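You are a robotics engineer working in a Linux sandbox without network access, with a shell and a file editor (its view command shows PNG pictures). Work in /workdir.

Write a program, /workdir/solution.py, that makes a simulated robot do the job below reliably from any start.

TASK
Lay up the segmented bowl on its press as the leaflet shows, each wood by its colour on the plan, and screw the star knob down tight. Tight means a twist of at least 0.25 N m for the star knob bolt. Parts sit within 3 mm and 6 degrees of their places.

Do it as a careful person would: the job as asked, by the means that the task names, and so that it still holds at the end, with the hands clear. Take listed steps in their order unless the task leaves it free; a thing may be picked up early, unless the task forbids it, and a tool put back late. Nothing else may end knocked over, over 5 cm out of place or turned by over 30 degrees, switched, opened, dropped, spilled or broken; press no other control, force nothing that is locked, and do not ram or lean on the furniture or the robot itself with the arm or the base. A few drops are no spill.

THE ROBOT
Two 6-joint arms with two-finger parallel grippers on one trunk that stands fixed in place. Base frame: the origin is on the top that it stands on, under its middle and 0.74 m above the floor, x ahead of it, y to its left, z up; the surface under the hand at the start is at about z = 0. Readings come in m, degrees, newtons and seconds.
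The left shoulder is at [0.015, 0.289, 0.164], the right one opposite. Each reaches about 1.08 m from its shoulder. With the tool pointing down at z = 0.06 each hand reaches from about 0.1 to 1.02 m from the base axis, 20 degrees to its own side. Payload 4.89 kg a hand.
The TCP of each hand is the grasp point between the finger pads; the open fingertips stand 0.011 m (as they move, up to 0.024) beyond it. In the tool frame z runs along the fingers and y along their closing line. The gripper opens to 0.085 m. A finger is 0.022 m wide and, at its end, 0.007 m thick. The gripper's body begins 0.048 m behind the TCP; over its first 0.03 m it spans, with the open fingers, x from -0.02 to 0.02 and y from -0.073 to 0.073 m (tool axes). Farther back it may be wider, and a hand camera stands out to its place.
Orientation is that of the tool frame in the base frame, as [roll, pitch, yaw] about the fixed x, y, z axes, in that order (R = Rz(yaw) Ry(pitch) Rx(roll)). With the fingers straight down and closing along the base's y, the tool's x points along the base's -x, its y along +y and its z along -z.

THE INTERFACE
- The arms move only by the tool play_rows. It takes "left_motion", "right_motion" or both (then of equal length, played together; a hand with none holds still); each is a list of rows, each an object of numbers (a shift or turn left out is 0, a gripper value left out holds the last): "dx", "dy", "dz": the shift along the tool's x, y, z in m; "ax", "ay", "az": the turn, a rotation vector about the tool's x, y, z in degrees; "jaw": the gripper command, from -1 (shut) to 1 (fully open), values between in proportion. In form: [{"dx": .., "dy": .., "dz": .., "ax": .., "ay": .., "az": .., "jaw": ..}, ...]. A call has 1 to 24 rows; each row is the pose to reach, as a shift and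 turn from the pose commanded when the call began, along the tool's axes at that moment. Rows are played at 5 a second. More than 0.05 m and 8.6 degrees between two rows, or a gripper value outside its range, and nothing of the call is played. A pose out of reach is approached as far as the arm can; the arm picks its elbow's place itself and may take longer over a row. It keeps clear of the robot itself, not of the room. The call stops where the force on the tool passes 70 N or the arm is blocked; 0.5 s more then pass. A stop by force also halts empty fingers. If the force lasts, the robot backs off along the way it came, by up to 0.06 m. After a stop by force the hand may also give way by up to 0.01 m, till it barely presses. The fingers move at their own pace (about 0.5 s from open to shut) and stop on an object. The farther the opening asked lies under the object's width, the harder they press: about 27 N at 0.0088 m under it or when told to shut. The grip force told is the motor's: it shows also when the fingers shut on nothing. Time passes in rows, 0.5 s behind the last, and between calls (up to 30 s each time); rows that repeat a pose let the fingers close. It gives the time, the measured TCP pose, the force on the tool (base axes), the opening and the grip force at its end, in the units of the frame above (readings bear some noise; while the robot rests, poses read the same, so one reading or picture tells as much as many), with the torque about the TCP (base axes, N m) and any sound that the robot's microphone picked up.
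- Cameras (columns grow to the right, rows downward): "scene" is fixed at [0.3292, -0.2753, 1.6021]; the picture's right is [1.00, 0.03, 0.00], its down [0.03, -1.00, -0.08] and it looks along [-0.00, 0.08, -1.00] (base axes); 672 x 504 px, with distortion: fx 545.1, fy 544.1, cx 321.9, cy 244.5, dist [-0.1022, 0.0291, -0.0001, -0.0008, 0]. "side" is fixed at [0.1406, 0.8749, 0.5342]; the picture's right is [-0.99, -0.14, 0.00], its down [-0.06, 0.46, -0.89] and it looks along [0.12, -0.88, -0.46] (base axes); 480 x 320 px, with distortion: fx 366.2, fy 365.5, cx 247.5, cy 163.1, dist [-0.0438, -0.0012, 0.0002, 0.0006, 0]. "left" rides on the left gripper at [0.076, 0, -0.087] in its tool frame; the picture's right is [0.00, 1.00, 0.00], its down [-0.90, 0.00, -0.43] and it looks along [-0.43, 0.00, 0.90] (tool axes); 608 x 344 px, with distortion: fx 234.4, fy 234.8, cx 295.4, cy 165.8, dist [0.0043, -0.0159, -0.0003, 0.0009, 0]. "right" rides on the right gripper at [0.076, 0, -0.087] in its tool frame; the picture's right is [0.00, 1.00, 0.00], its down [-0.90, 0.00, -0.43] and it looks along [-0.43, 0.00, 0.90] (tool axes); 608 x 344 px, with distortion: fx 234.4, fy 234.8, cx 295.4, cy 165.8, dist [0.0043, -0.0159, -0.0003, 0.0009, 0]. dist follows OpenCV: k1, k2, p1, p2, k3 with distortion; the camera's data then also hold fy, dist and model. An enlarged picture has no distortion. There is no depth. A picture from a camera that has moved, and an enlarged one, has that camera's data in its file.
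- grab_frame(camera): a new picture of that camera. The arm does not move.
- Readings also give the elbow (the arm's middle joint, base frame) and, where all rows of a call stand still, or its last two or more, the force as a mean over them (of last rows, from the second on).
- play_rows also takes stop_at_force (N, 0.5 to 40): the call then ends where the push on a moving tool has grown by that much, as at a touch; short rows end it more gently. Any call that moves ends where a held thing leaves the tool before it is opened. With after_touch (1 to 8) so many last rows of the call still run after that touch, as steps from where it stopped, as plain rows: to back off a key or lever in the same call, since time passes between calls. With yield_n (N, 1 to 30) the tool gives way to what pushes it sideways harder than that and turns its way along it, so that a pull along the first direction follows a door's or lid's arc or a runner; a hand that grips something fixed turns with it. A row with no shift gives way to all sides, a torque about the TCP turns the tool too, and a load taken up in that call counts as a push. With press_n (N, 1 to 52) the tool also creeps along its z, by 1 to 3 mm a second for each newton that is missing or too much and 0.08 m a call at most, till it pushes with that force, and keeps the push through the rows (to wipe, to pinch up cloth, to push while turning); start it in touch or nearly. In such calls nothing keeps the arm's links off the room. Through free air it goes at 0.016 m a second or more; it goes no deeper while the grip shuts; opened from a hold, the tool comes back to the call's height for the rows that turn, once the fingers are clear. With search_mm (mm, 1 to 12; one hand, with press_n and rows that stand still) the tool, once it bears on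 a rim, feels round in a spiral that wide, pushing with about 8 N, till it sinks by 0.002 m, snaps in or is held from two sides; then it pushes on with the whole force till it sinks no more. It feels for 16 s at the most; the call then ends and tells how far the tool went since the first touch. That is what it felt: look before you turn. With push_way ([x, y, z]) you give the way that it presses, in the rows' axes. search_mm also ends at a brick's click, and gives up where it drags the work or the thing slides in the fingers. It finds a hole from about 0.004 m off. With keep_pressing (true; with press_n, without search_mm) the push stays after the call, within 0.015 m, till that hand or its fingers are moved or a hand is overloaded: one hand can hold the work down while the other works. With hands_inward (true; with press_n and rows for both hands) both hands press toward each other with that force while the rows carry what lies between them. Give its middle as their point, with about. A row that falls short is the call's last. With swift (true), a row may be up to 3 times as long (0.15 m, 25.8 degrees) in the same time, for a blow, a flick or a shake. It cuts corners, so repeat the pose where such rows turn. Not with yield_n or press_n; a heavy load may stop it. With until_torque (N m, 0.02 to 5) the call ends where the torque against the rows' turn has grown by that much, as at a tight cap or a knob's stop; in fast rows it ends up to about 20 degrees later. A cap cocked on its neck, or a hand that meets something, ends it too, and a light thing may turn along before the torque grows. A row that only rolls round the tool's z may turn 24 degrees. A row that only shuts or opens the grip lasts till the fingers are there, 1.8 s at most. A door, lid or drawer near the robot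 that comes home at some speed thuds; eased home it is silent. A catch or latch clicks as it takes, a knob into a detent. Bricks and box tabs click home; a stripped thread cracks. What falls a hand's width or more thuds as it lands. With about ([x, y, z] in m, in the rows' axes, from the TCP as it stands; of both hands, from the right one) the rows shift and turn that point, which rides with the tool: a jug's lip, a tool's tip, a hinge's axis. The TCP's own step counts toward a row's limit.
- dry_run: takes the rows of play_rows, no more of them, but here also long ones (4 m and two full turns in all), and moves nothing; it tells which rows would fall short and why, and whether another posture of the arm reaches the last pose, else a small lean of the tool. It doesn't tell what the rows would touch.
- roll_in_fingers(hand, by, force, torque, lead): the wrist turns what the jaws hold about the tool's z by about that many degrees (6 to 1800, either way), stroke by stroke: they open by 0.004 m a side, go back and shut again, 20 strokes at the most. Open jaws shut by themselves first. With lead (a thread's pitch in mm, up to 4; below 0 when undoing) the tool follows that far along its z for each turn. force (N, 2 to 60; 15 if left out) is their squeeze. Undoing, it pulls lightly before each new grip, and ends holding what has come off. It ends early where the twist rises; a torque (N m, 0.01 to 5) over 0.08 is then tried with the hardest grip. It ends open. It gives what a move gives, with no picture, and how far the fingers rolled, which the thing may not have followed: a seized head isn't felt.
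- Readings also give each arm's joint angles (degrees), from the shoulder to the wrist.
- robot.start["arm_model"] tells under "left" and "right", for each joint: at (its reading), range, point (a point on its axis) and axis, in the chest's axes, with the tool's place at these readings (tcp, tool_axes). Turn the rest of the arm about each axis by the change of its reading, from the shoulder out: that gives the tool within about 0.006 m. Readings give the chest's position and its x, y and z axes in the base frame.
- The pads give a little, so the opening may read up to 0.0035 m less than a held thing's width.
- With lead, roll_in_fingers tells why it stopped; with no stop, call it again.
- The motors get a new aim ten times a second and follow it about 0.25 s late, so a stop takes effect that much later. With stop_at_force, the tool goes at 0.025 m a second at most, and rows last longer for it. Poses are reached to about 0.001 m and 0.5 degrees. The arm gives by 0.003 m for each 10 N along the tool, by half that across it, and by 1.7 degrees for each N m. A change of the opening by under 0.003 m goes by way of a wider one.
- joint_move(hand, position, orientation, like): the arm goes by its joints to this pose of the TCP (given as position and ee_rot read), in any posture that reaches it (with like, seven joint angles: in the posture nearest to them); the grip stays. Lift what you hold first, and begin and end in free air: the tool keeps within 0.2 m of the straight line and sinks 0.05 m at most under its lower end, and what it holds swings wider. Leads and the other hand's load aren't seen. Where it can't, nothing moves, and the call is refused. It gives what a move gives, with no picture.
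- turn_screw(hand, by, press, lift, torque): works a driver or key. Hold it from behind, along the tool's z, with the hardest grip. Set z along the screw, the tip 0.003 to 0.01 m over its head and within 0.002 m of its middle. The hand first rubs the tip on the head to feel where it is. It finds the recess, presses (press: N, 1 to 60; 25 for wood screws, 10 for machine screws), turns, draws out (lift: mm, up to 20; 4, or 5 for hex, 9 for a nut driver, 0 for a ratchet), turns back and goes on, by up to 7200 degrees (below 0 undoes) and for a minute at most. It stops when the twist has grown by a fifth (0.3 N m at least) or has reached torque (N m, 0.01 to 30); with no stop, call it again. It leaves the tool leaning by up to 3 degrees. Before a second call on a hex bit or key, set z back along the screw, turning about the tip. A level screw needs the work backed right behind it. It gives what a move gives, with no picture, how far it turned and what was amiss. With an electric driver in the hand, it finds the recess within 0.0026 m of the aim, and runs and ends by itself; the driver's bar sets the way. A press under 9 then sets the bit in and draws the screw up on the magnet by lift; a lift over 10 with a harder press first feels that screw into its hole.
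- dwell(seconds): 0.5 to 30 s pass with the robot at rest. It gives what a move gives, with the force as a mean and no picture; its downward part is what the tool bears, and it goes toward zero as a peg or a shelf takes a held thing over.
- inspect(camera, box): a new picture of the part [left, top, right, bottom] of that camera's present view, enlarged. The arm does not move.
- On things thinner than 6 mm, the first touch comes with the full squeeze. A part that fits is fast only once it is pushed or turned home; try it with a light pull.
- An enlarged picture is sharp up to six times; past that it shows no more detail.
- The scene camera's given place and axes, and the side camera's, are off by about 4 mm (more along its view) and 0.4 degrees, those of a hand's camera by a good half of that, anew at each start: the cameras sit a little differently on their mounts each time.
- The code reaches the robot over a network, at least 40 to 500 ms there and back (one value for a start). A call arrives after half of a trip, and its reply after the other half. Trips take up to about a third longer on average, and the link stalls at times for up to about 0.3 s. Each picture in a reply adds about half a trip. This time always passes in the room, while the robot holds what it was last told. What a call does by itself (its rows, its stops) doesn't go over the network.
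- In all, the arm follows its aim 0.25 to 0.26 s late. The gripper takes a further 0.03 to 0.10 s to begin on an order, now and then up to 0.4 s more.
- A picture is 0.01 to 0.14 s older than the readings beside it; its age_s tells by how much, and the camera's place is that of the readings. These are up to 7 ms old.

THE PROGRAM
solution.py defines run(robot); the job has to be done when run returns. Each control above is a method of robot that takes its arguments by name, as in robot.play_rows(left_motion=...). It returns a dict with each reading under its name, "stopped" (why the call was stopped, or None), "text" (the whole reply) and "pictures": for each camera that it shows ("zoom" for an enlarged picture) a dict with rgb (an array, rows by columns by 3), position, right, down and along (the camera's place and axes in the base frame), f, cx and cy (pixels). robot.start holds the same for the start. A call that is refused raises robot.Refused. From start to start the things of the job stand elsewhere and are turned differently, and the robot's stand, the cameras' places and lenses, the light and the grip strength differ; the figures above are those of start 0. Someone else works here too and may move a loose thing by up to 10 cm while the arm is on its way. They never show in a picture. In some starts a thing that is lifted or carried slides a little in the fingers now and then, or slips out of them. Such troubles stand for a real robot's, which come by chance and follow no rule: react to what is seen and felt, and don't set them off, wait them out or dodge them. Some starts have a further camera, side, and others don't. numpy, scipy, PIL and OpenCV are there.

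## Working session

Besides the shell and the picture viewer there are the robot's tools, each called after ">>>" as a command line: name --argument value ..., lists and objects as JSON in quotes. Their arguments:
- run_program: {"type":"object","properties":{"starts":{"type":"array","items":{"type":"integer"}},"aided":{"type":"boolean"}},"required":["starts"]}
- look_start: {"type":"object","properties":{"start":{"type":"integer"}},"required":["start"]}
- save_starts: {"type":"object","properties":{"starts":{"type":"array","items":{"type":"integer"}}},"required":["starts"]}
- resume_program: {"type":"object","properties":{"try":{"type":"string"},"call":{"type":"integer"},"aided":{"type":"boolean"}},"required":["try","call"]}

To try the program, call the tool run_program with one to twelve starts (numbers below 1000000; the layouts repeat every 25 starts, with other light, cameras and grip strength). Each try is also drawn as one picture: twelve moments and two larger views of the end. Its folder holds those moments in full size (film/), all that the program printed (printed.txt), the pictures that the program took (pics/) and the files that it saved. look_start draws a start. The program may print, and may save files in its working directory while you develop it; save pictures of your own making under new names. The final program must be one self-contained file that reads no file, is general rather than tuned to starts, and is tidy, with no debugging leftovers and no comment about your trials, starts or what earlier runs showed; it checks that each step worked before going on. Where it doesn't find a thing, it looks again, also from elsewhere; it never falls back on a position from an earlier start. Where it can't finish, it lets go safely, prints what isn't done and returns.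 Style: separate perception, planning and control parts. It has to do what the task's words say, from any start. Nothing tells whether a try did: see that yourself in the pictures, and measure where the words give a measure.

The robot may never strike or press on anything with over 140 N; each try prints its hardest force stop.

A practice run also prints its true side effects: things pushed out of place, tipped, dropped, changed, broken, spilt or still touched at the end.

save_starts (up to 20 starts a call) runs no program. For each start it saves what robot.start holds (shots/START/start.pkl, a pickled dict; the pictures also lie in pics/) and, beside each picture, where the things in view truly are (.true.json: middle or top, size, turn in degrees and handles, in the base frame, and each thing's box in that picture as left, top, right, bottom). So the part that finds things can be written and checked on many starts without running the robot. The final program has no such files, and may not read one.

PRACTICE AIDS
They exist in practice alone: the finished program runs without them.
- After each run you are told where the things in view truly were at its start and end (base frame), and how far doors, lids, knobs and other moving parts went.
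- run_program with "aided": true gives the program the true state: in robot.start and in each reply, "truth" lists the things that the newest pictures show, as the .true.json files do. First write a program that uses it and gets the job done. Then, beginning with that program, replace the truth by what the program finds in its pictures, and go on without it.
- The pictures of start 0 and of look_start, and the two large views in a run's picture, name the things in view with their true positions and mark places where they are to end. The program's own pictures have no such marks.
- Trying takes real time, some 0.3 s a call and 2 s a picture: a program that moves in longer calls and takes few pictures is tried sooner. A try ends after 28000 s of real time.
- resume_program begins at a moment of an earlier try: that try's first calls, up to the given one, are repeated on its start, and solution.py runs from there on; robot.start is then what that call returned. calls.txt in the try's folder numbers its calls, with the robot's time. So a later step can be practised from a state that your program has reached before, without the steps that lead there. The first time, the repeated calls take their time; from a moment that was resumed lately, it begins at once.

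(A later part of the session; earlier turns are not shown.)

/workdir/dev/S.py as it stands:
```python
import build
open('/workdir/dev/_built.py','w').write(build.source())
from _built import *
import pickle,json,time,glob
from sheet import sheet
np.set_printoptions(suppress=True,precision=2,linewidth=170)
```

>>> run_program --starts '[23,15,40,102]'

```text
start 23: the program crashed; ended at 263 s after 149 calls; force stops 0; side effects: none; picture: runs/029_start23/film.png
truly, at the start (base frame, m): short cream segment middle [0.116, 0.0, 0.016], turned 92.0 degrees; short brown segment middle [0.258, 0.096, 0.016], turned -86.0 degrees; short cream segment middle [0.125, 0.225, 0.016], turned 65.0 degrees; short brown segment middle [0.348, 0.135, 0.016], turned -7.0 degrees; short cream segment middle [0.177, 0.127, 0.016], turned 62.0 degrees; short brown segment middle [0.326, 0.04, 0.016], turned -103.0 degrees; short cream segment middle [0.196, -0.015, 0.016], turned 75.0 degrees; short brown segment middle [0.413, 0.383, 0.016], turned 65.0 degrees; long red segment middle [0.416, 0.043, 0.016], turned -87.0 degrees; long cream segment middle [0.5, 0.186, 0.011], turned 173.0 degrees; long red segment middle [0.428, 0.247, 0.016], turned -90.0 degrees; long cream segment middle [0.323, 0.26, 0.011], turned -18.0 degrees; long red segment middle [0.542, -0.024, 0.016], turned -95.0 degrees; long cream segment middle [0.43, 0.13, 0.011], turned -87.0 degrees; long red segment middle [0.496, 0.091, 0.016], turned -114.0 degrees; long cream segment middle [0.531, 0.292, 0.011], turned -72.0 degrees
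truly, at the end (base frame, m): short cream segment middle [0.116, 0.0, 0.016], turned 92.0 degrees; short brown segment middle [0.258, 0.096, 0.016], turned -86.0 degrees; short cream segment middle [0.438, -0.15, 0.048], turned -90.0 degrees; short brown segment middle [0.348, 0.135, 0.016], turned -7.0 degrees; short cream segment middle [0.38, -0.092, 0.048], turned 0.0 degrees; short brown segment middle [0.326, 0.04, 0.016], turned -103.0 degrees; short cream segment middle [0.322, -0.15, 0.048], turned 90.0 degrees; short brown segment middle [0.413, 0.383, 0.016], turned 65.0 degrees; long red segment middle [0.416, 0.043, 0.016], turned -87.0 degrees; long cream segment middle [0.5, 0.186, 0.011], turned 173.0 degrees; long red segment middle [0.428, 0.247, 0.016], turned -90.0 degrees; long cream segment middle [0.323, 0.26, 0.011], turned -18.0 degrees; long red segment middle [0.542, -0.024, 0.016], turned -95.0 degrees; long cream segment middle [0.43, 0.13, 0.011], turned -87.0 degrees; long red segment middle [0.496, 0.091, 0.016], turned -114.0 degrees; long cream segment middle [0.531, 0.292, 0.011], turned -72.0 degrees
~~~~^^^^^^^^^^
  File "solution.py", line 2138, in pick
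    self.grasp(transfer)
    ~~~~~~~~~~^^^^^^^^^^
  File "solution.py", line 2131, in grasp
    arm.settle(tool @ shift(z=-back), 0.8, 2)
    ~~~~~~~~~~^^^^^^^^^^^^^^^^^^^^^^^^^^^^^^^
  File "solution.py", line 1850, in settle
    self.move(target)
    ~~~~~~~~~^^^^^^^^
  File "solution.py", line 1842, in move
    return self.play(straight(self.pose, target, step, ROW_SWING), opening, **options)
           ~~~~~~~~~^^^^^^^^^^^^^^^^^^^^^^^^^^^^^^^^^^^^^^^^^^^^^^^^^^^^^^^^^^^^^^^^^^
  File "solution.py", line 1832, in play
    stopped = self.link.call("play_rows", **self._rows(part, opening), **options)["stopped"]
              ~~~~~~~~~~~~~~^^^^^^^^^^^^^^^^^^^^^^^^^^^^^^^^^^^^^^^^^^^^^^^^^^^^^
  File "solution.py", line 2447, in _logged
    if r.get('time_s', 0) > LIMIT: raise SystemError('time limit of the practice run')
                                   ^^^^^^^^^^^^^^^^^^^^^^^^^^^^^^^^^^^^^^^^^^^^^^^^^^^
SystemError: time limit of the practice run

During handling of the above exception, another exception occurred:

Traceback (most recent call last):
  File "solution.py", line 2536, in run
    try: _run(robot)
         ~~~~^^^^^^^
  File "solution.py", line 2433, in run
    job.finish()
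    ~~~~~~~~~~^^
  File "solution.py", line 2407, in finish
    step()
    ~~~~^^
  File "solution.py", line 2520, in g
    return f(self, *a, **k)
  File "solution.py", line 2378, in free_hand
    self.arm.move(self.arm.pose @ shift(z=-45), stop_at_force=15)
    ~~~~~~~~~~~~~^^^^^^^^^^^^^^^^^^^^^^^^^^^^^^^^^^^^^^^^^^^^^^^^
  File "solution.py", line 1842, in move
    return self.play(straight(self.pose, target, step, ROW_SWING), opening, **options)
           ~~~~~~~~~^^^^^^^^^^^^^^^^^^^^^^^^^^^^^^^^^^^^^^^^^^^^^^^^^^^^^^^^^^^^^^^^^^
  File "solution.py", line 1832, in play
    stopped = self.link.call("play_rows", **self._rows(part, opening), **options)["stopped"]
              ~~~~~~~~~~~~~~^^^^^^^^^^^^^^^^^^^^^^^^^^^^^^^^^^^^^^^^^^^^^^^^^^^^^
  File "solution.py", line 2447, in _logged
    if r.get('time_s', 0) > LIMIT: raise SystemError('time limit of the practice run')
                                   ^^^^^^^^^^^^^^^^^^^^^^^^^^^^^^^^^^^^^^^^^^^^^^^^^^^
SystemError: time limit of the practice run

start 15: the program crashed; ended at 265 s after 115 calls; force stops 0; side effects: none; picture: runs/029_start15/film.png
truly, at the start (base frame, m): short cream segment middle [0.209, -0.074, 0.016], turned 114.0 degrees; short brown segment middle [0.268, 0.203, 0.016], turned -84.0 degrees; short cream segment middle [0.162, 0.3, 0.016], turned 44.0 degrees; short brown segment middle [0.327, 0.157, 0.016], turned -77.0 degrees; short cream segment middle [0.067, 0.093, 0.016], turned -160.0 degrees; short brown segment middle [0.379, 0.045, 0.016], turned -112.0 degrees; short cream segment middle [0.28, 0.06, 0.016], turned -69.0 degrees; short brown segment middle [0.312, 0.37, 0.016], turned -70.0 degrees; long red segment middle [0.525, -0.059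, 0.016], turned -62.0 degrees; long cream segment middle [0.512, 0.16, 0.011], turned -75.0 degrees; long red segment middle [0.43, 0.274, 0.016], turned 78.0 degrees; long cream segment middle [0.37, 0.245, 0.011], turned -102.0 degrees; long red segment middle [0.579, 0.09, 0.016], turned 103.0 degrees; long cream segment middle [0.441, 0.136, 0.011], turned -91.0 degrees; long red segment middle [0.471, 0.041, 0.016], turned -76.0 degrees; long cream segment middle [0.448, 0.385, 0.011], turned -105.0 degrees
truly, at the end (base frame, m): short cream segment middle [0.322, -0.15, 0.048], turned 90.0 degrees; short brown segment middle [0.268, 0.203, 0.016], turned -84.0 degrees; short cream segment middle [0.162, 0.3, 0.016], turned 44.0 degrees; short brown segment middle [0.327, 0.157, 0.016], turned -77.0 degrees; short cream segment middle [0.067, 0.093, 0.016], turned -160.0 degrees; short brown segment middle [0.379, 0.045, 0.016], turned -112.0 degrees; short cream segment middle [0.438, -0.15, 0.048], turned -90.0 degrees; short brown segment middle [0.312, 0.37, 0.016], turned -70.0 degrees; long red segment middle [0.525, -0.059, 0.016], turned -62.0 degrees; long cream segment middle [0.512, 0.16, 0.011], turned -75.0 degrees; long red segment middle [0.43, 0.274, 0.016], turned 78.0 degrees; long cream segment middle [0.37, 0.245, 0.011], turned -102.0 degrees; long red segment middle [0.579, 0.09, 0.016], turned 103.0 degrees; long cream segment middle [0.441, 0.136, 0.011], turned -91.0 degrees; long red segment middle [0.471, 0.041, 0.016], turned -76.0 degrees; long cream segment middle [0.448, 0.385, 0.011], turned -105.0 degrees
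r_next
    self.pick(transfer)
    ~~~~~~~~~^^^^^^^^^^
  File "solution.py", line 2138, in pick
    self.grasp(transfer)
    ~~~~~~~~~~^^^^^^^^^^
  File "solution.py", line 2126, in grasp
    self.go(arm, thing.pose @ grip.tool @ shift(z=-HOVER), transfer.opening)
    ~~~~~~~^^^^^^^^^^^^^^^^^^^^^^^^^^^^^^^^^^^^^^^^^^^^^^^^^^^^^^^^^^^^^^^^^
  File "solution.py", line 1958, in go
    arm.travel(space, joints, opening)
    ~~~~~~~~~~^^^^^^^^^^^^^^^^^^^^^^^^
  File "solution.py", line 1861, in travel
    stopped = self.play(poses, opening)
  File "solution.py", line 1832, in play
    stopped = self.link.call("play_rows", **self._rows(part, opening), **options)["stopped"]
              ~~~~~~~~~~~~~~^^^^^^^^^^^^^^^^^^^^^^^^^^^^^^^^^^^^^^^^^^^^^^^^^^^^^
  File "solution.py", line 2447, in _logged
    if r.get('time_s', 0) > LIMIT: raise SystemError('time limit of the practice run')
                                   ^^^^^^^^^^^^^^^^^^^^^^^^^^^^^^^^^^^^^^^^^^^^^^^^^^^
SystemError: time limit of the practice run

During handling of the above exception, another exception occurred:

Traceback (most recent call last):
  File "solution.py", line 2536, in run
    try: _run(robot)
         ~~~~^^^^^^^
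  File "solution.py", line 2433, in run
    job.finish()
    ~~~~~~~~~~^^
  File "solution.py", line 2407, in finish
    step()
    ~~~~^^
  File "solution.py", line 2520, in g
    return f(self, *a, **k)
  File "solution.py", line 2378, in free_hand
    self.arm.move(self.arm.pose @ shift(z=-45), stop_at_force=15)
    ~~~~~~~~~~~~~^^^^^^^^^^^^^^^^^^^^^^^^^^^^^^^^^^^^^^^^^^^^^^^^
  File "solution.py", line 1842, in move
    return self.play(straight(self.pose, target, step, ROW_SWING), opening, **options)
           ~~~~~~~~~^^^^^^^^^^^^^^^^^^^^^^^^^^^^^^^^^^^^^^^^^^^^^^^^^^^^^^^^^^^^^^^^^^
  File "solution.py", line 1832, in play
    stopped = self.link.call("play_rows", **self._rows(part, opening), **options)["stopped"]
              ~~~~~~~~~~~~~~^^^^^^^^^^^^^^^^^^^^^^^^^^^^^^^^^^^^^^^^^^^^^^^^^^^^^
  File "solution.py", line 2447, in _logged
    if r.get('time_s', 0) > LIMIT: raise SystemError('time limit of the practice run')
                                   ^^^^^^^^^^^^^^^^^^^^^^^^^^^^^^^^^^^^^^^^^^^^^^^^^^^
SystemError: time limit of the practice run

start 40: the program crashed; ended at 271 s after 141 calls; force stops 0; side effects: none; picture: runs/029_start40/film.png
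truly, at the start (base frame, m): short cream segment middle [0.209, -0.074, 0.016], turned 114.0 degrees; short brown segment middle [0.268, 0.203, 0.016], turned -84.0 degrees; short cream segment middle [0.162, 0.3, 0.016], turned 44.0 degrees; short brown segment middle [0.327, 0.157, 0.016], turned -77.0 degrees; short cream segment middle [0.067, 0.093, 0.016], turned -160.0 degrees; short brown segment middle [0.379, 0.045, 0.016], turned -112.0 degrees; short cream segment middle [0.28, 0.06, 0.016], turned -69.0 degrees; short brown segment middle [0.312, 0.37, 0.016], turned -70.0 degrees; long red segment middle [0.525, -0.059, 0.016], turned -62.0 degrees; long cream segment middle [0.512, 0.16, 0.011], turned -75.0 degrees; long red segment middle [0.43, 0.274, 0.016], turned 78.0 degrees; long cream segment middle [0.37, 0.245, 0.011], turned -102.0 degrees; long red segment middle [0.579, 0.09, 0.016], turned 103.0 degrees; long cream segment middle [0.441, 0.136, 0.011], turned -91.0 degrees; long red segment middle [0.471, 0.041, 0.016], turned -76.0 degrees; long cream segment middle [0.448, 0.385, 0.011], turned -105.0 degrees
truly, at the end (base frame, m): short cream segment middle [0.322, -0.15, 0.048], turned 90.0 degrees; short brown segment middle [0.268, 0.203, 0.016], turned -84.0 degrees; short cream segment middle [0.162, 0.3, 0.016], turned 44.0 degrees; short brown segment middle [0.327, 0.157, 0.016], turned -77.0 degrees; short cream segment middle [0.38, -0.208, 0.048], turned -180.0 degrees; short brown segment middle [0.379, 0.045, 0.016], turned -112.0 degrees; short cream segment middle [0.438, -0.15, 0.048], turned -90.0 degrees; short brown segment middle [0.312, 0.37, 0.016], turned -70.0 degrees; long red segment middle [0.525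, -0.059, 0.016], turned -62.0 degrees; long cream segment middle [0.512, 0.16, 0.011], turned -75.0 degrees; long red segment middle [0.43, 0.274, 0.016], turned 78.0 degrees; long cream segment middle [0.37, 0.245, 0.011], turned -102.0 degrees; long red segment middle [0.579, 0.09, 0.016], turned 103.0 degrees; long cream segment middle [0.441, 0.136, 0.011], turned -91.0 degrees; long red segment middle [0.471, 0.041, 0.016], turned -76.0 degrees; long cream segment middle [0.448, 0.385, 0.011], turned -105.0 degrees
ake_step
    self.transfer_next(self.world.unseated()[0])
    ~~~~~~~~~~~~~~~~~~^^^^^^^^^^^^^^^^^^^^^^^^^^
  File "solution.py", line 2520, in g
    return f(self, *a, **k)
  File "solution.py", line 2251, in transfer_next
    self.call_up(transfer.side)
    ~~~~~~~~~~~~^^^^^^^^^^^^^^^
  File "solution.py", line 1984, in call_up
    self.park()
    ~~~~~~~~~^^
  File "solution.py", line 1978, in park
    self.go(arm, self.planner.parking)
    ~~~~~~~^^^^^^^^^^^^^^^^^^^^^^^^^^^
  File "solution.py", line 1958, in go
    arm.travel(space, joints, opening)
    ~~~~~~~~~~^^^^^^^^^^^^^^^^^^^^^^^^
  File "solution.py", line 1861, in travel
    stopped = self.play(poses, opening)
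  File "solution.py", line 1832, in play
    stopped = self.link.call("play_rows", **self._rows(part, opening), **options)["stopped"]
              ~~~~~~~~~~~~~~^^^^^^^^^^^^^^^^^^^^^^^^^^^^^^^^^^^^^^^^^^^^^^^^^^^^^
  File "solution.py", line 2447, in _logged
    if r.get('time_s', 0) > LIMIT: raise SystemError('time limit of the practice run')
                                   ^^^^^^^^^^^^^^^^^^^^^^^^^^^^^^^^^^^^^^^^^^^^^^^^^^^
SystemError: time limit of the practice run

During handling of the above exception, another exception occurred:

Traceback (most recent call last):
  File "solution.py", line 2536, in run
    try: _run(robot)
         ~~~~^^^^^^^
  File "solution.py", line 2433, in run
    job.finish()
    ~~~~~~~~~~^^
  File "solution.py", line 2407, in finish
    step()
    ~~~~^^
  File "solution.py", line 1978, in park
    self.go(arm, self.planner.parking)
    ~~~~~~~^^^^^^^^^^^^^^^^^^^^^^^^^^^
  File "solution.py", line 1958, in go
    arm.travel(space, joints, opening)
    ~~~~~~~~~~^^^^^^^^^^^^^^^^^^^^^^^^
  File "solution.py", line 1861, in travel
    stopped = self.play(poses, opening)
  File "solution.py", line 1832, in play
    stopped = self.link.call("play_rows", **self._rows(part, opening), **options)["stopped"]
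              ~~~~~~~~~~~~~~^^^^^^^^^^^^^^^^^^^^^^^^^^^^^^^^^^^^^^^^^^^^^^^^^^^^^
  File "solution.py", line 2447, in _logged
    if r.get('time_s', 0) > LIMIT: raise SystemError('time limit of the practice run')
                                   ^^^^^^^^^^^^^^^^^^^^^^^^^^^^^^^^^^^^^^^^^^^^^^^^^^^
SystemError: time limit of the practice run

start 102: the program crashed; ended at 265 s after 139 calls; force stops 0; side effects: sb low2 is still touched; picture: runs/029_start102/film.png
truly, at the start (base frame, m): short cream segment middle [0.087, 0.162, 0.016], turned 22.0 degrees; short brown segment middle [0.252, 0.201, 0.016], turned 55.0 degrees; short cream segment middle [0.117, 0.292, 0.016], turned -84.0 degrees; short brown segment middle [0.362, 0.24, 0.016], turned -92.0 degrees; short cream segment middle [0.16, 0.197, 0.016], turned -95.0 degrees; short brown segment middle [0.315, 0.17, 0.016], turned -88.0 degrees; short cream segment middle [0.231, 0.071, 0.016], turned -129.0 degrees; short brown segment middle [0.188, 0.387, 0.016], turned 56.0 degrees; long red segment middle [0.42, 0.149, 0.016], turned -93.0 degrees; long cream segment middle [0.531, 0.211, 0.011], turned 151.0 degrees; long red segment middle [0.432, 0.338, 0.016], turned -110.0 degrees; long cream segment middle [0.373, 0.336, 0.011], turned -93.0 degrees; long red segment middle [0.575, 0.128, 0.016], turned -84.0 degrees; long cream segment middle [0.44, 0.24, 0.011], turned -85.0 degrees; long red segment middle [0.52, 0.116, 0.016], turned -82.0 degrees; long cream segment middle [0.556, 0.331, 0.011], turned -141.0 degrees
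truly, at the end (base frame, m): short cream segment middle [0.38, 0.008, 0.048], turned 0.0 degrees; short brown segment middle [0.252, 0.201, 0.016], turned 55.0 degrees; short cream segment middle [0.345, 0.035, 0.109], turned 127.0 degrees; short brown segment middle [0.362, 0.24, 0.016], turned -92.0 degrees; short cream segment middle [0.438, -0.05, 0.048], turned -90.0 degrees; short brown segment middle [0.315, 0.17, 0.016], turned -88.0 degrees; short cream segment middle [0.38, -0.108, 0.048], turned -180.0 degrees; short brown segment middle [0.188, 0.387, 0.016], turned 56.0 degrees; long red segment middle [0.42, 0.149, 0.016], turned -93.0 degrees; long cream segment middle [0.531, 0.211, 0.011], turned 151.0 degrees; long red segment middle [0.432, 0.338, 0.016], turned -110.0 degrees; long cream segment middle [0.373, 0.336, 0.011], turned -93.0 degrees; long red segment middle [0.575, 0.128, 0.016], turned -84.0 degrees; long cream segment middle [0.44, 0.24, 0.011], turned -85.0 degrees; long red segment middle [0.52, 0.116, 0.016], turned -82.0 degrees; long cream segment middle [0.556, 0.331, 0.011], turned -141.0 degrees
   self.seat(transfer.target)
    ~~~~~~~~~^^^^^^^^^^^^^^^^^
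  File "solution.py", line 2224, in seat
    self.go(self.arm, self.tool_for(shift(z=waiting_height(shape)) @ seat))
    ~~~~~~~^^^^^^^^^^^^^^^^^^^^^^^^^^^^^^^^^^^^^^^^^^^^^^^^^^^^^^^^^^^^^^^^
  File "solution.py", line 1958, in go
    arm.travel(space, joints, opening)
    ~~~~~~~~~~^^^^^^^^^^^^^^^^^^^^^^^^
  File "solution.py", line 1861, in travel
    stopped = self.play(poses, opening)
  File "solution.py", line 1832, in play
    stopped = self.link.call("play_rows", **self._rows(part, opening), **options)["stopped"]
              ~~~~~~~~~~~~~~^^^^^^^^^^^^^^^^^^^^^^^^^^^^^^^^^^^^^^^^^^^^^^^^^^^^^
  File "solution.py", line 2447, in _logged
    if r.get('time_s', 0) > LIMIT: raise SystemError('time limit of the practice run')
                                   ^^^^^^^^^^^^^^^^^^^^^^^^^^^^^^^^^^^^^^^^^^^^^^^^^^^
SystemError: time limit of the practice run

During handling of the above exception, another exception occurred:

Traceback (most recent call last):
  File "solution.py", line 2536, in run
    try: _run(robot)
         ~~~~^^^^^^^
  File "solution.py", line 2433, in run
    job.finish()
    ~~~~~~~~~~^^
  File "solution.py", line 2407, in finish
    step()
    ~~~~^^
  File "solution.py", line 2520, in g
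    return f(self, *a, **k)
  File "solution.py", line 2370, in free_hand
    self.put_load_away()
    ~~~~~~~~~~~~~~~~~~^^
  File "solution.py", line 2356, in put_load_away
    arm.move(shift(z=self.rise_off_press()) @ arm.pose, 12)
    ~~~~~~~~^^^^^^^^^^^^^^^^^^^^^^^^^^^^^^^^^^^^^^^^^^^^^^^
  File "solution.py", line 1842, in move
    return self.play(straight(self.pose, target, step, ROW_SWING), opening, **options)
           ~~~~~~~~~^^^^^^^^^^^^^^^^^^^^^^^^^^^^^^^^^^^^^^^^^^^^^^^^^^^^^^^^^^^^^^^^^^
  File "solution.py", line 1832, in play
    stopped = self.link.call("play_rows", **self._rows(part, opening), **options)["stopped"]
              ~~~~~~~~~~~~~~^^^^^^^^^^^^^^^^^^^^^^^^^^^^^^^^^^^^^^^^^^^^^^^^^^^^^
  File "solution.py", line 2447, in _logged
    if r.get('time_s', 0) > LIMIT: raise SystemError('time limit of the practice run')
                                   ^^^^^^^^^^^^^^^^^^^^^^^^^^^^^^^^^^^^^^^^^^^^^^^^^^^
SystemError: time limit of the practice run
```

```bash
cd /workdir/runs; for s in 23 15 40 102; do echo "== $s"; awk '/transfer_next/{exit} {print}' 029_start$s/log.txt | cut -c1-210; grep -m1 transfer_next 029_start$s/log.txt; done; cd /workdir/dev; python - <<'E'
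import cv2,numpy as np,glob
r='/workdir/runs/029_start'
rows=[]
for s in (23,15):
    rows.append(np.hstack([cv2.resize(cv2.imread(f'{r}{s}/fit00{k}.jpg'),(480,272)) for k in (1,2,3)]))
sv=[cv2.resize(cv2.imread(sorted(glob.glob(f'{r}{s}/survey*.jpg'))[k]),(360,564)) for s in (23,15) for k in (1,2)]
cv2.imwrite('a.png',np.vstack(rows+[np.hstack(sv)]))
E
```

```text
== 23
   plan 1 [ 391.47 -149.99    0.      0.      0.      0.27] -22.5 cam [0. 0. 0. 0. 0. 0.] 1.0
   survey 13 missing [] low []
   plan 6 [ 379.93 -149.72    0.      0.      0.      0.06] -22.5 cam [0. 0. 0. 0. 0. 0.] 0.33
   plan 6 [ 379.78 -149.87    0.42    0.      0.     -0.15] -22.5 cam [-0.54  1.02  3.18 -0.1  -0.08  0.15] 0.99
   plan 6 [ 379.91 -149.82    0.      0.      0.      0.08] -22.5 cam [0. 0. 0. 0. 0. 0.] 0.35
   plan 6 [ 379.78 -149.94    0.48    0.      0.     -0.13] -22.5 cam [ 1.2  -0.29  0.61 -0.05  0.09 -0.01] 0.99
   plan 1 [ 379.95 -150.      0.      0.      0.     -0.14] -22.5 cam [0. 0. 0. 0. 0. 0.] 1.0
   survey 40 missing [] low []
   survey 51 missing [] low []
-- transfer_next after call 51 t=100.7 real=129 cpu=29
== 15
   plan 1 [ 374.53 -149.15    0.      0.      0.      0.02] -22.5 cam [0. 0. 0. 0. 0. 0.] 1.0
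   survey 13 missing [] low []
   plan 6 [ 380.28 -150.13    0.      0.      0.     -0.36] -22.5 cam [0. 0. 0. 0. 0. 0.] 0.28
   plan 6 [ 380.15 -150.08    0.33    0.      0.     -0.09] -22.5 cam [-0.16  0.65  1.23 -0.16  0.36 -0.14] 0.99
   plan 6 [ 379.58 -150.      0.      0.      0.     -0.34] -22.5 cam [0. 0. 0. 0. 0. 0.] 0.33
   plan 6 [ 380.13 -149.92    0.22    0.      0.     -0.27] -22.5 cam [ 0.29 -1.86 -2.28 -0.08  0.03  0.02] 0.99
   plan 1 [ 380.2  -150.      0.      0.      0.     -0.18] -22.5 cam [0. 0. 0. 0. 0. 0.] 1.0
   survey 40 missing [] low []
   fit1 call42 bolt holder sup 0.71 SEARCHED(0.71) moved [ 3.8  -4.32 -0.06  0.07  0.11  0.  ] at [ 238.15 -327.81   -0.06]
   fit2 call44 bolt holder sup 0.71 SEARCHED(0.71) moved [-0.04  0.23 -0.31 -0.08  0.1  -0.  ] at [ 238.13 -327.59   -0.37]
   [49 t=124.9] play_rows [1] {'stop_at_force': 4} -> stopped in row 1 (left hand): FORCE
   fit3 call52 bolt holder sup 0.71 SEARCHED(0.71) moved [ 0.94  0.09  0.13  0.01  0.09 -0.  ] at [ 275.   -330.17    0.13]
shifted: bolt holder, out of the arm's way
   survey 68 missing [] low []
-- transfer_next after call 68 t=165.2 real=180 cpu=33
== 40
   plan 1 [ 373.5  -145.93    0.      0.      0.     -0.08] -22.5 cam [0. 0. 0. 0. 0. 0.] 0.89
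   survey 13 missing [] low []
   plan 6 [ 379.82 -150.44    0.      0.      0.     -0.26] -22.5 cam [0. 0. 0. 0. 0. 0.] 0.24
   plan 6 [ 379.98 -150.23    0.52    0.      0.     -0.16] -22.5 cam [-0.75  0.93  5.81  0.04  0.07 -0.13] 0.99
   plan 6 [ 379.88 -150.4     0.      0.      0.     -0.12] -22.5 cam [0. 0. 0. 0. 0. 0.] 0.39
   plan 6 [ 380.09 -150.11    0.98    0.      0.      0.18] -22.5 cam [-0.59  1.66 -0.73  0.01  0.32 -0.13] 0.99
   plan 1 [ 380.22 -150.34    0.      0.      0.      0.01] -22.5 cam [0. 0. 0. 0. 0. 0.] 0.92
   survey 40 missing [] low []
   fit1 call43 bolt holder sup 0.84 SEARCHED(0.84) moved [ 0.35 -2.4   0.3   0.01  0.02  0.  ] at [ 239.3  -328.45    0.3 ]
   fit2 call47 bolt holder sup 0.88 SEARCHED(0.88) moved [ 0.06  0.14 -0.25 -0.09 -0.08 -0.  ] at [ 239.34 -328.3     0.05]
   [52 t=113.9] play_rows [1] {'stop_at_force': 4} -> stopped in row 1 (left hand): FORCE
   fit3 call55 bolt holder sup 0.82 SEARCHED(0.82) moved [ 0.09 -1.04  0.29  0.03  0.   -0.  ] at [ 276.48 -340.81    0.29]
shifted: bolt holder, out of the arm's way
   survey 71 missing [] low []
-- transfer_next after call 71 t=152.4 real=174 cpu=33
== 102
   plan 1 [386.03 -50.29   0.     0.     0.    -0.51] -22.5 cam [0. 0. 0. 0. 0. 0.] 0.96
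   survey 13 missing [] low []
   plan 5 [380.48 -50.2    0.     0.     0.     0.47] -22.5 cam [0. 0. 0. 0. 0. 0.] 0.33
   plan 5 [380.02 -49.91   0.4    0.     0.     0.08] -22.5 cam [ 1.21  0.49 -4.19  0.19  0.11  0.1 ] 0.99
   plan 6 [380.   -50.03   0.     0.     0.    -0.  ] -22.5 cam [0. 0. 0. 0. 0. 0.] 0.78
   plan 6 [380.07 -50.04   0.6    0.     0.    -0.01] -22.5 cam [-1.25  0.53  0.74  0.02  0.23  0.09] 0.99
   plan 1 [380.23 -49.84   0.     0.     0.     0.03] -22.5 cam [0. 0. 0. 0. 0. 0.] 0.96
   survey 39 missing [] low []
   survey 55 missing [] low []
-- transfer_next after call 55 t=121.2 real=147 cpu=30
```

View /workdir/dev/a.png

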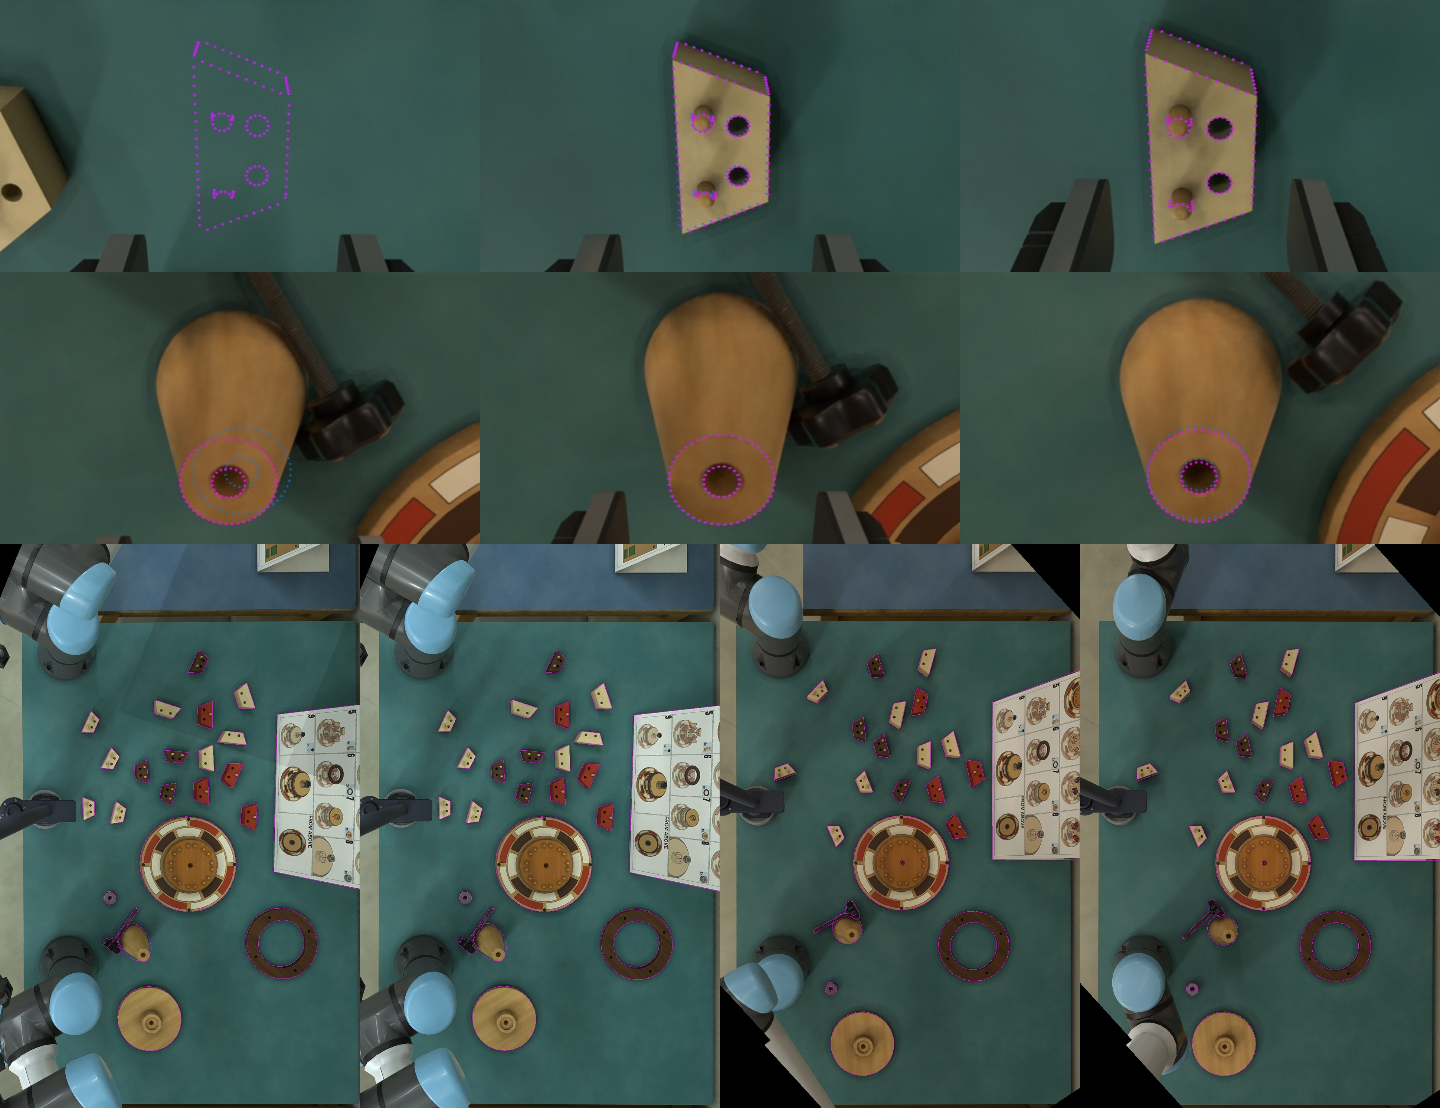

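```bash
cd /workdir; ls; ls src dev; wc -l src/*.py; ls -d runs/* 2>/dev/null | tail -8; cat dev/L.py
```

```text
dev
pics
runs
shots
solution.py
src
start0
dev:
L.py
S.py
V.py
_built.py
a.png
b.png
ba.py
build.py
c.png
cal1.pkl
cal2.pkl
cams.npy
d.png
e.py
e1.py
e2.py
e3.py
ed.py
f1.py
final_027.py
g1.py
g2.py
geo.py
hooks.py
kin0.py
lay.py
lc.png
lg.sh
lib0.py
lr.png
m0.png
m1.png
m1.py
m2.png
m2.py
m3.png
m3.py
m4.py
m5.png
m5.py
m6.py
m7.png
m7.py
mont.py
o1.txt
o2.txt
p1.py
p2.py
p3.py
p4.py
p5.py
p6.py
q1.py
q10.py
q11.py
q12.py
q13.py
q14.py
q15.py
q16.py
q17.py
q18.py
q19.py
q2.py
q20.py
q21.py
q22.py
q23.py
q24.py
q25.py
q26.py
q27.py
q28.py
q29.py
q3.py
q30.py
q31.py
q32.py
q33.py
q34.py
q35.py
q36.py
q37.py
q38.py
q39.py
q4.py
q40.py
q41.py
q42.py
q43.py
q5.py
q6.py
q7.py
q8.py
q9.py
r1.py
r_016_start0.png
r_016_start5.png
r_016_start7.png
res.py
sb.png
sc.png
sheet.py
show.py
t0.py
t1.py
t2.py
t3.py
t4.py
t5.py
t6.py
t7.py
t8.py
t_survey.py
v1.py
v2.py

src:
00_geometry.py
10_models.py
20_picture.py
21_edges.py
22_finder.py
23_search.py
24_world.py
30_kinematics.py
31_space.py
32_transfer.py
40_control.py
50_job.py
   164 src/00_geometry.py
   289 src/10_models.py
    82 src/20_picture.py
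   224 src/21_edges.py
   155 src/22_finder.py
   169 src/23_search.py
   176 src/24_world.py
    81 src/30_kinematics.py
   135 src/31_space.py
   266 src/32_transfer.py
   163 src/40_control.py
   529 src/50_job.py
  2433 total
runs/027_start21
runs/027_start22
runs/027_start23
runs/027_start24
runs/029_start102
runs/029_start15
runs/029_start23
runs/029_start40
from S import *
SHAPES = {s.name: s for s in (*COUNTS, HOLDER, LEAFLET, PRESS, UNSEEN, MAST, ROOM, ARM_BASE)}
def rd(run): return glob.glob(f'/workdir/runs/{run}*')[0]
def state(run,name):
    d=pickle.load(open(f'{rd(run)}/{name}.pkl','rb'));st=d['start']
    ch={s:Chain(1000*np.add(st['chest position'],st['arm_model'][s]['point'][0])) for s in('left','right')}
    w=World([c.shoulder for c in ch.values()]);w.plan=Plan(*d['plan']);w.room=Thing(ROOM,shift(*w.plan.pose[:2,3]))
    for k in ('fixtures','loose','seated'): setattr(w,k,[Thing(SHAPES[n],p) for n,p in d[k]])
    P=Planner(w,ch);P.parking=PARKED
    return w,P,d
def pic(t): return Picture(cv2.imdecode(t[0],1),*t[1:])
def fitdata(run,n):
    d=pickle.load(open(f'{rd(run)}/fit{n:03d}.pkl','rb'))
    d['views']=[(pic(p),b) for p,b in d['views']];d['others']=[Thing(SHAPES[n],p) for n,p in d['others']];d['thing']=Thing(SHAPES[d['shape']],d['pose'])
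    return d
def survey(run,n):
    p,b=pickle.load(open(f'{rd(run)}/survey{n:04d}.pkl','rb'));return pic(p),b
```

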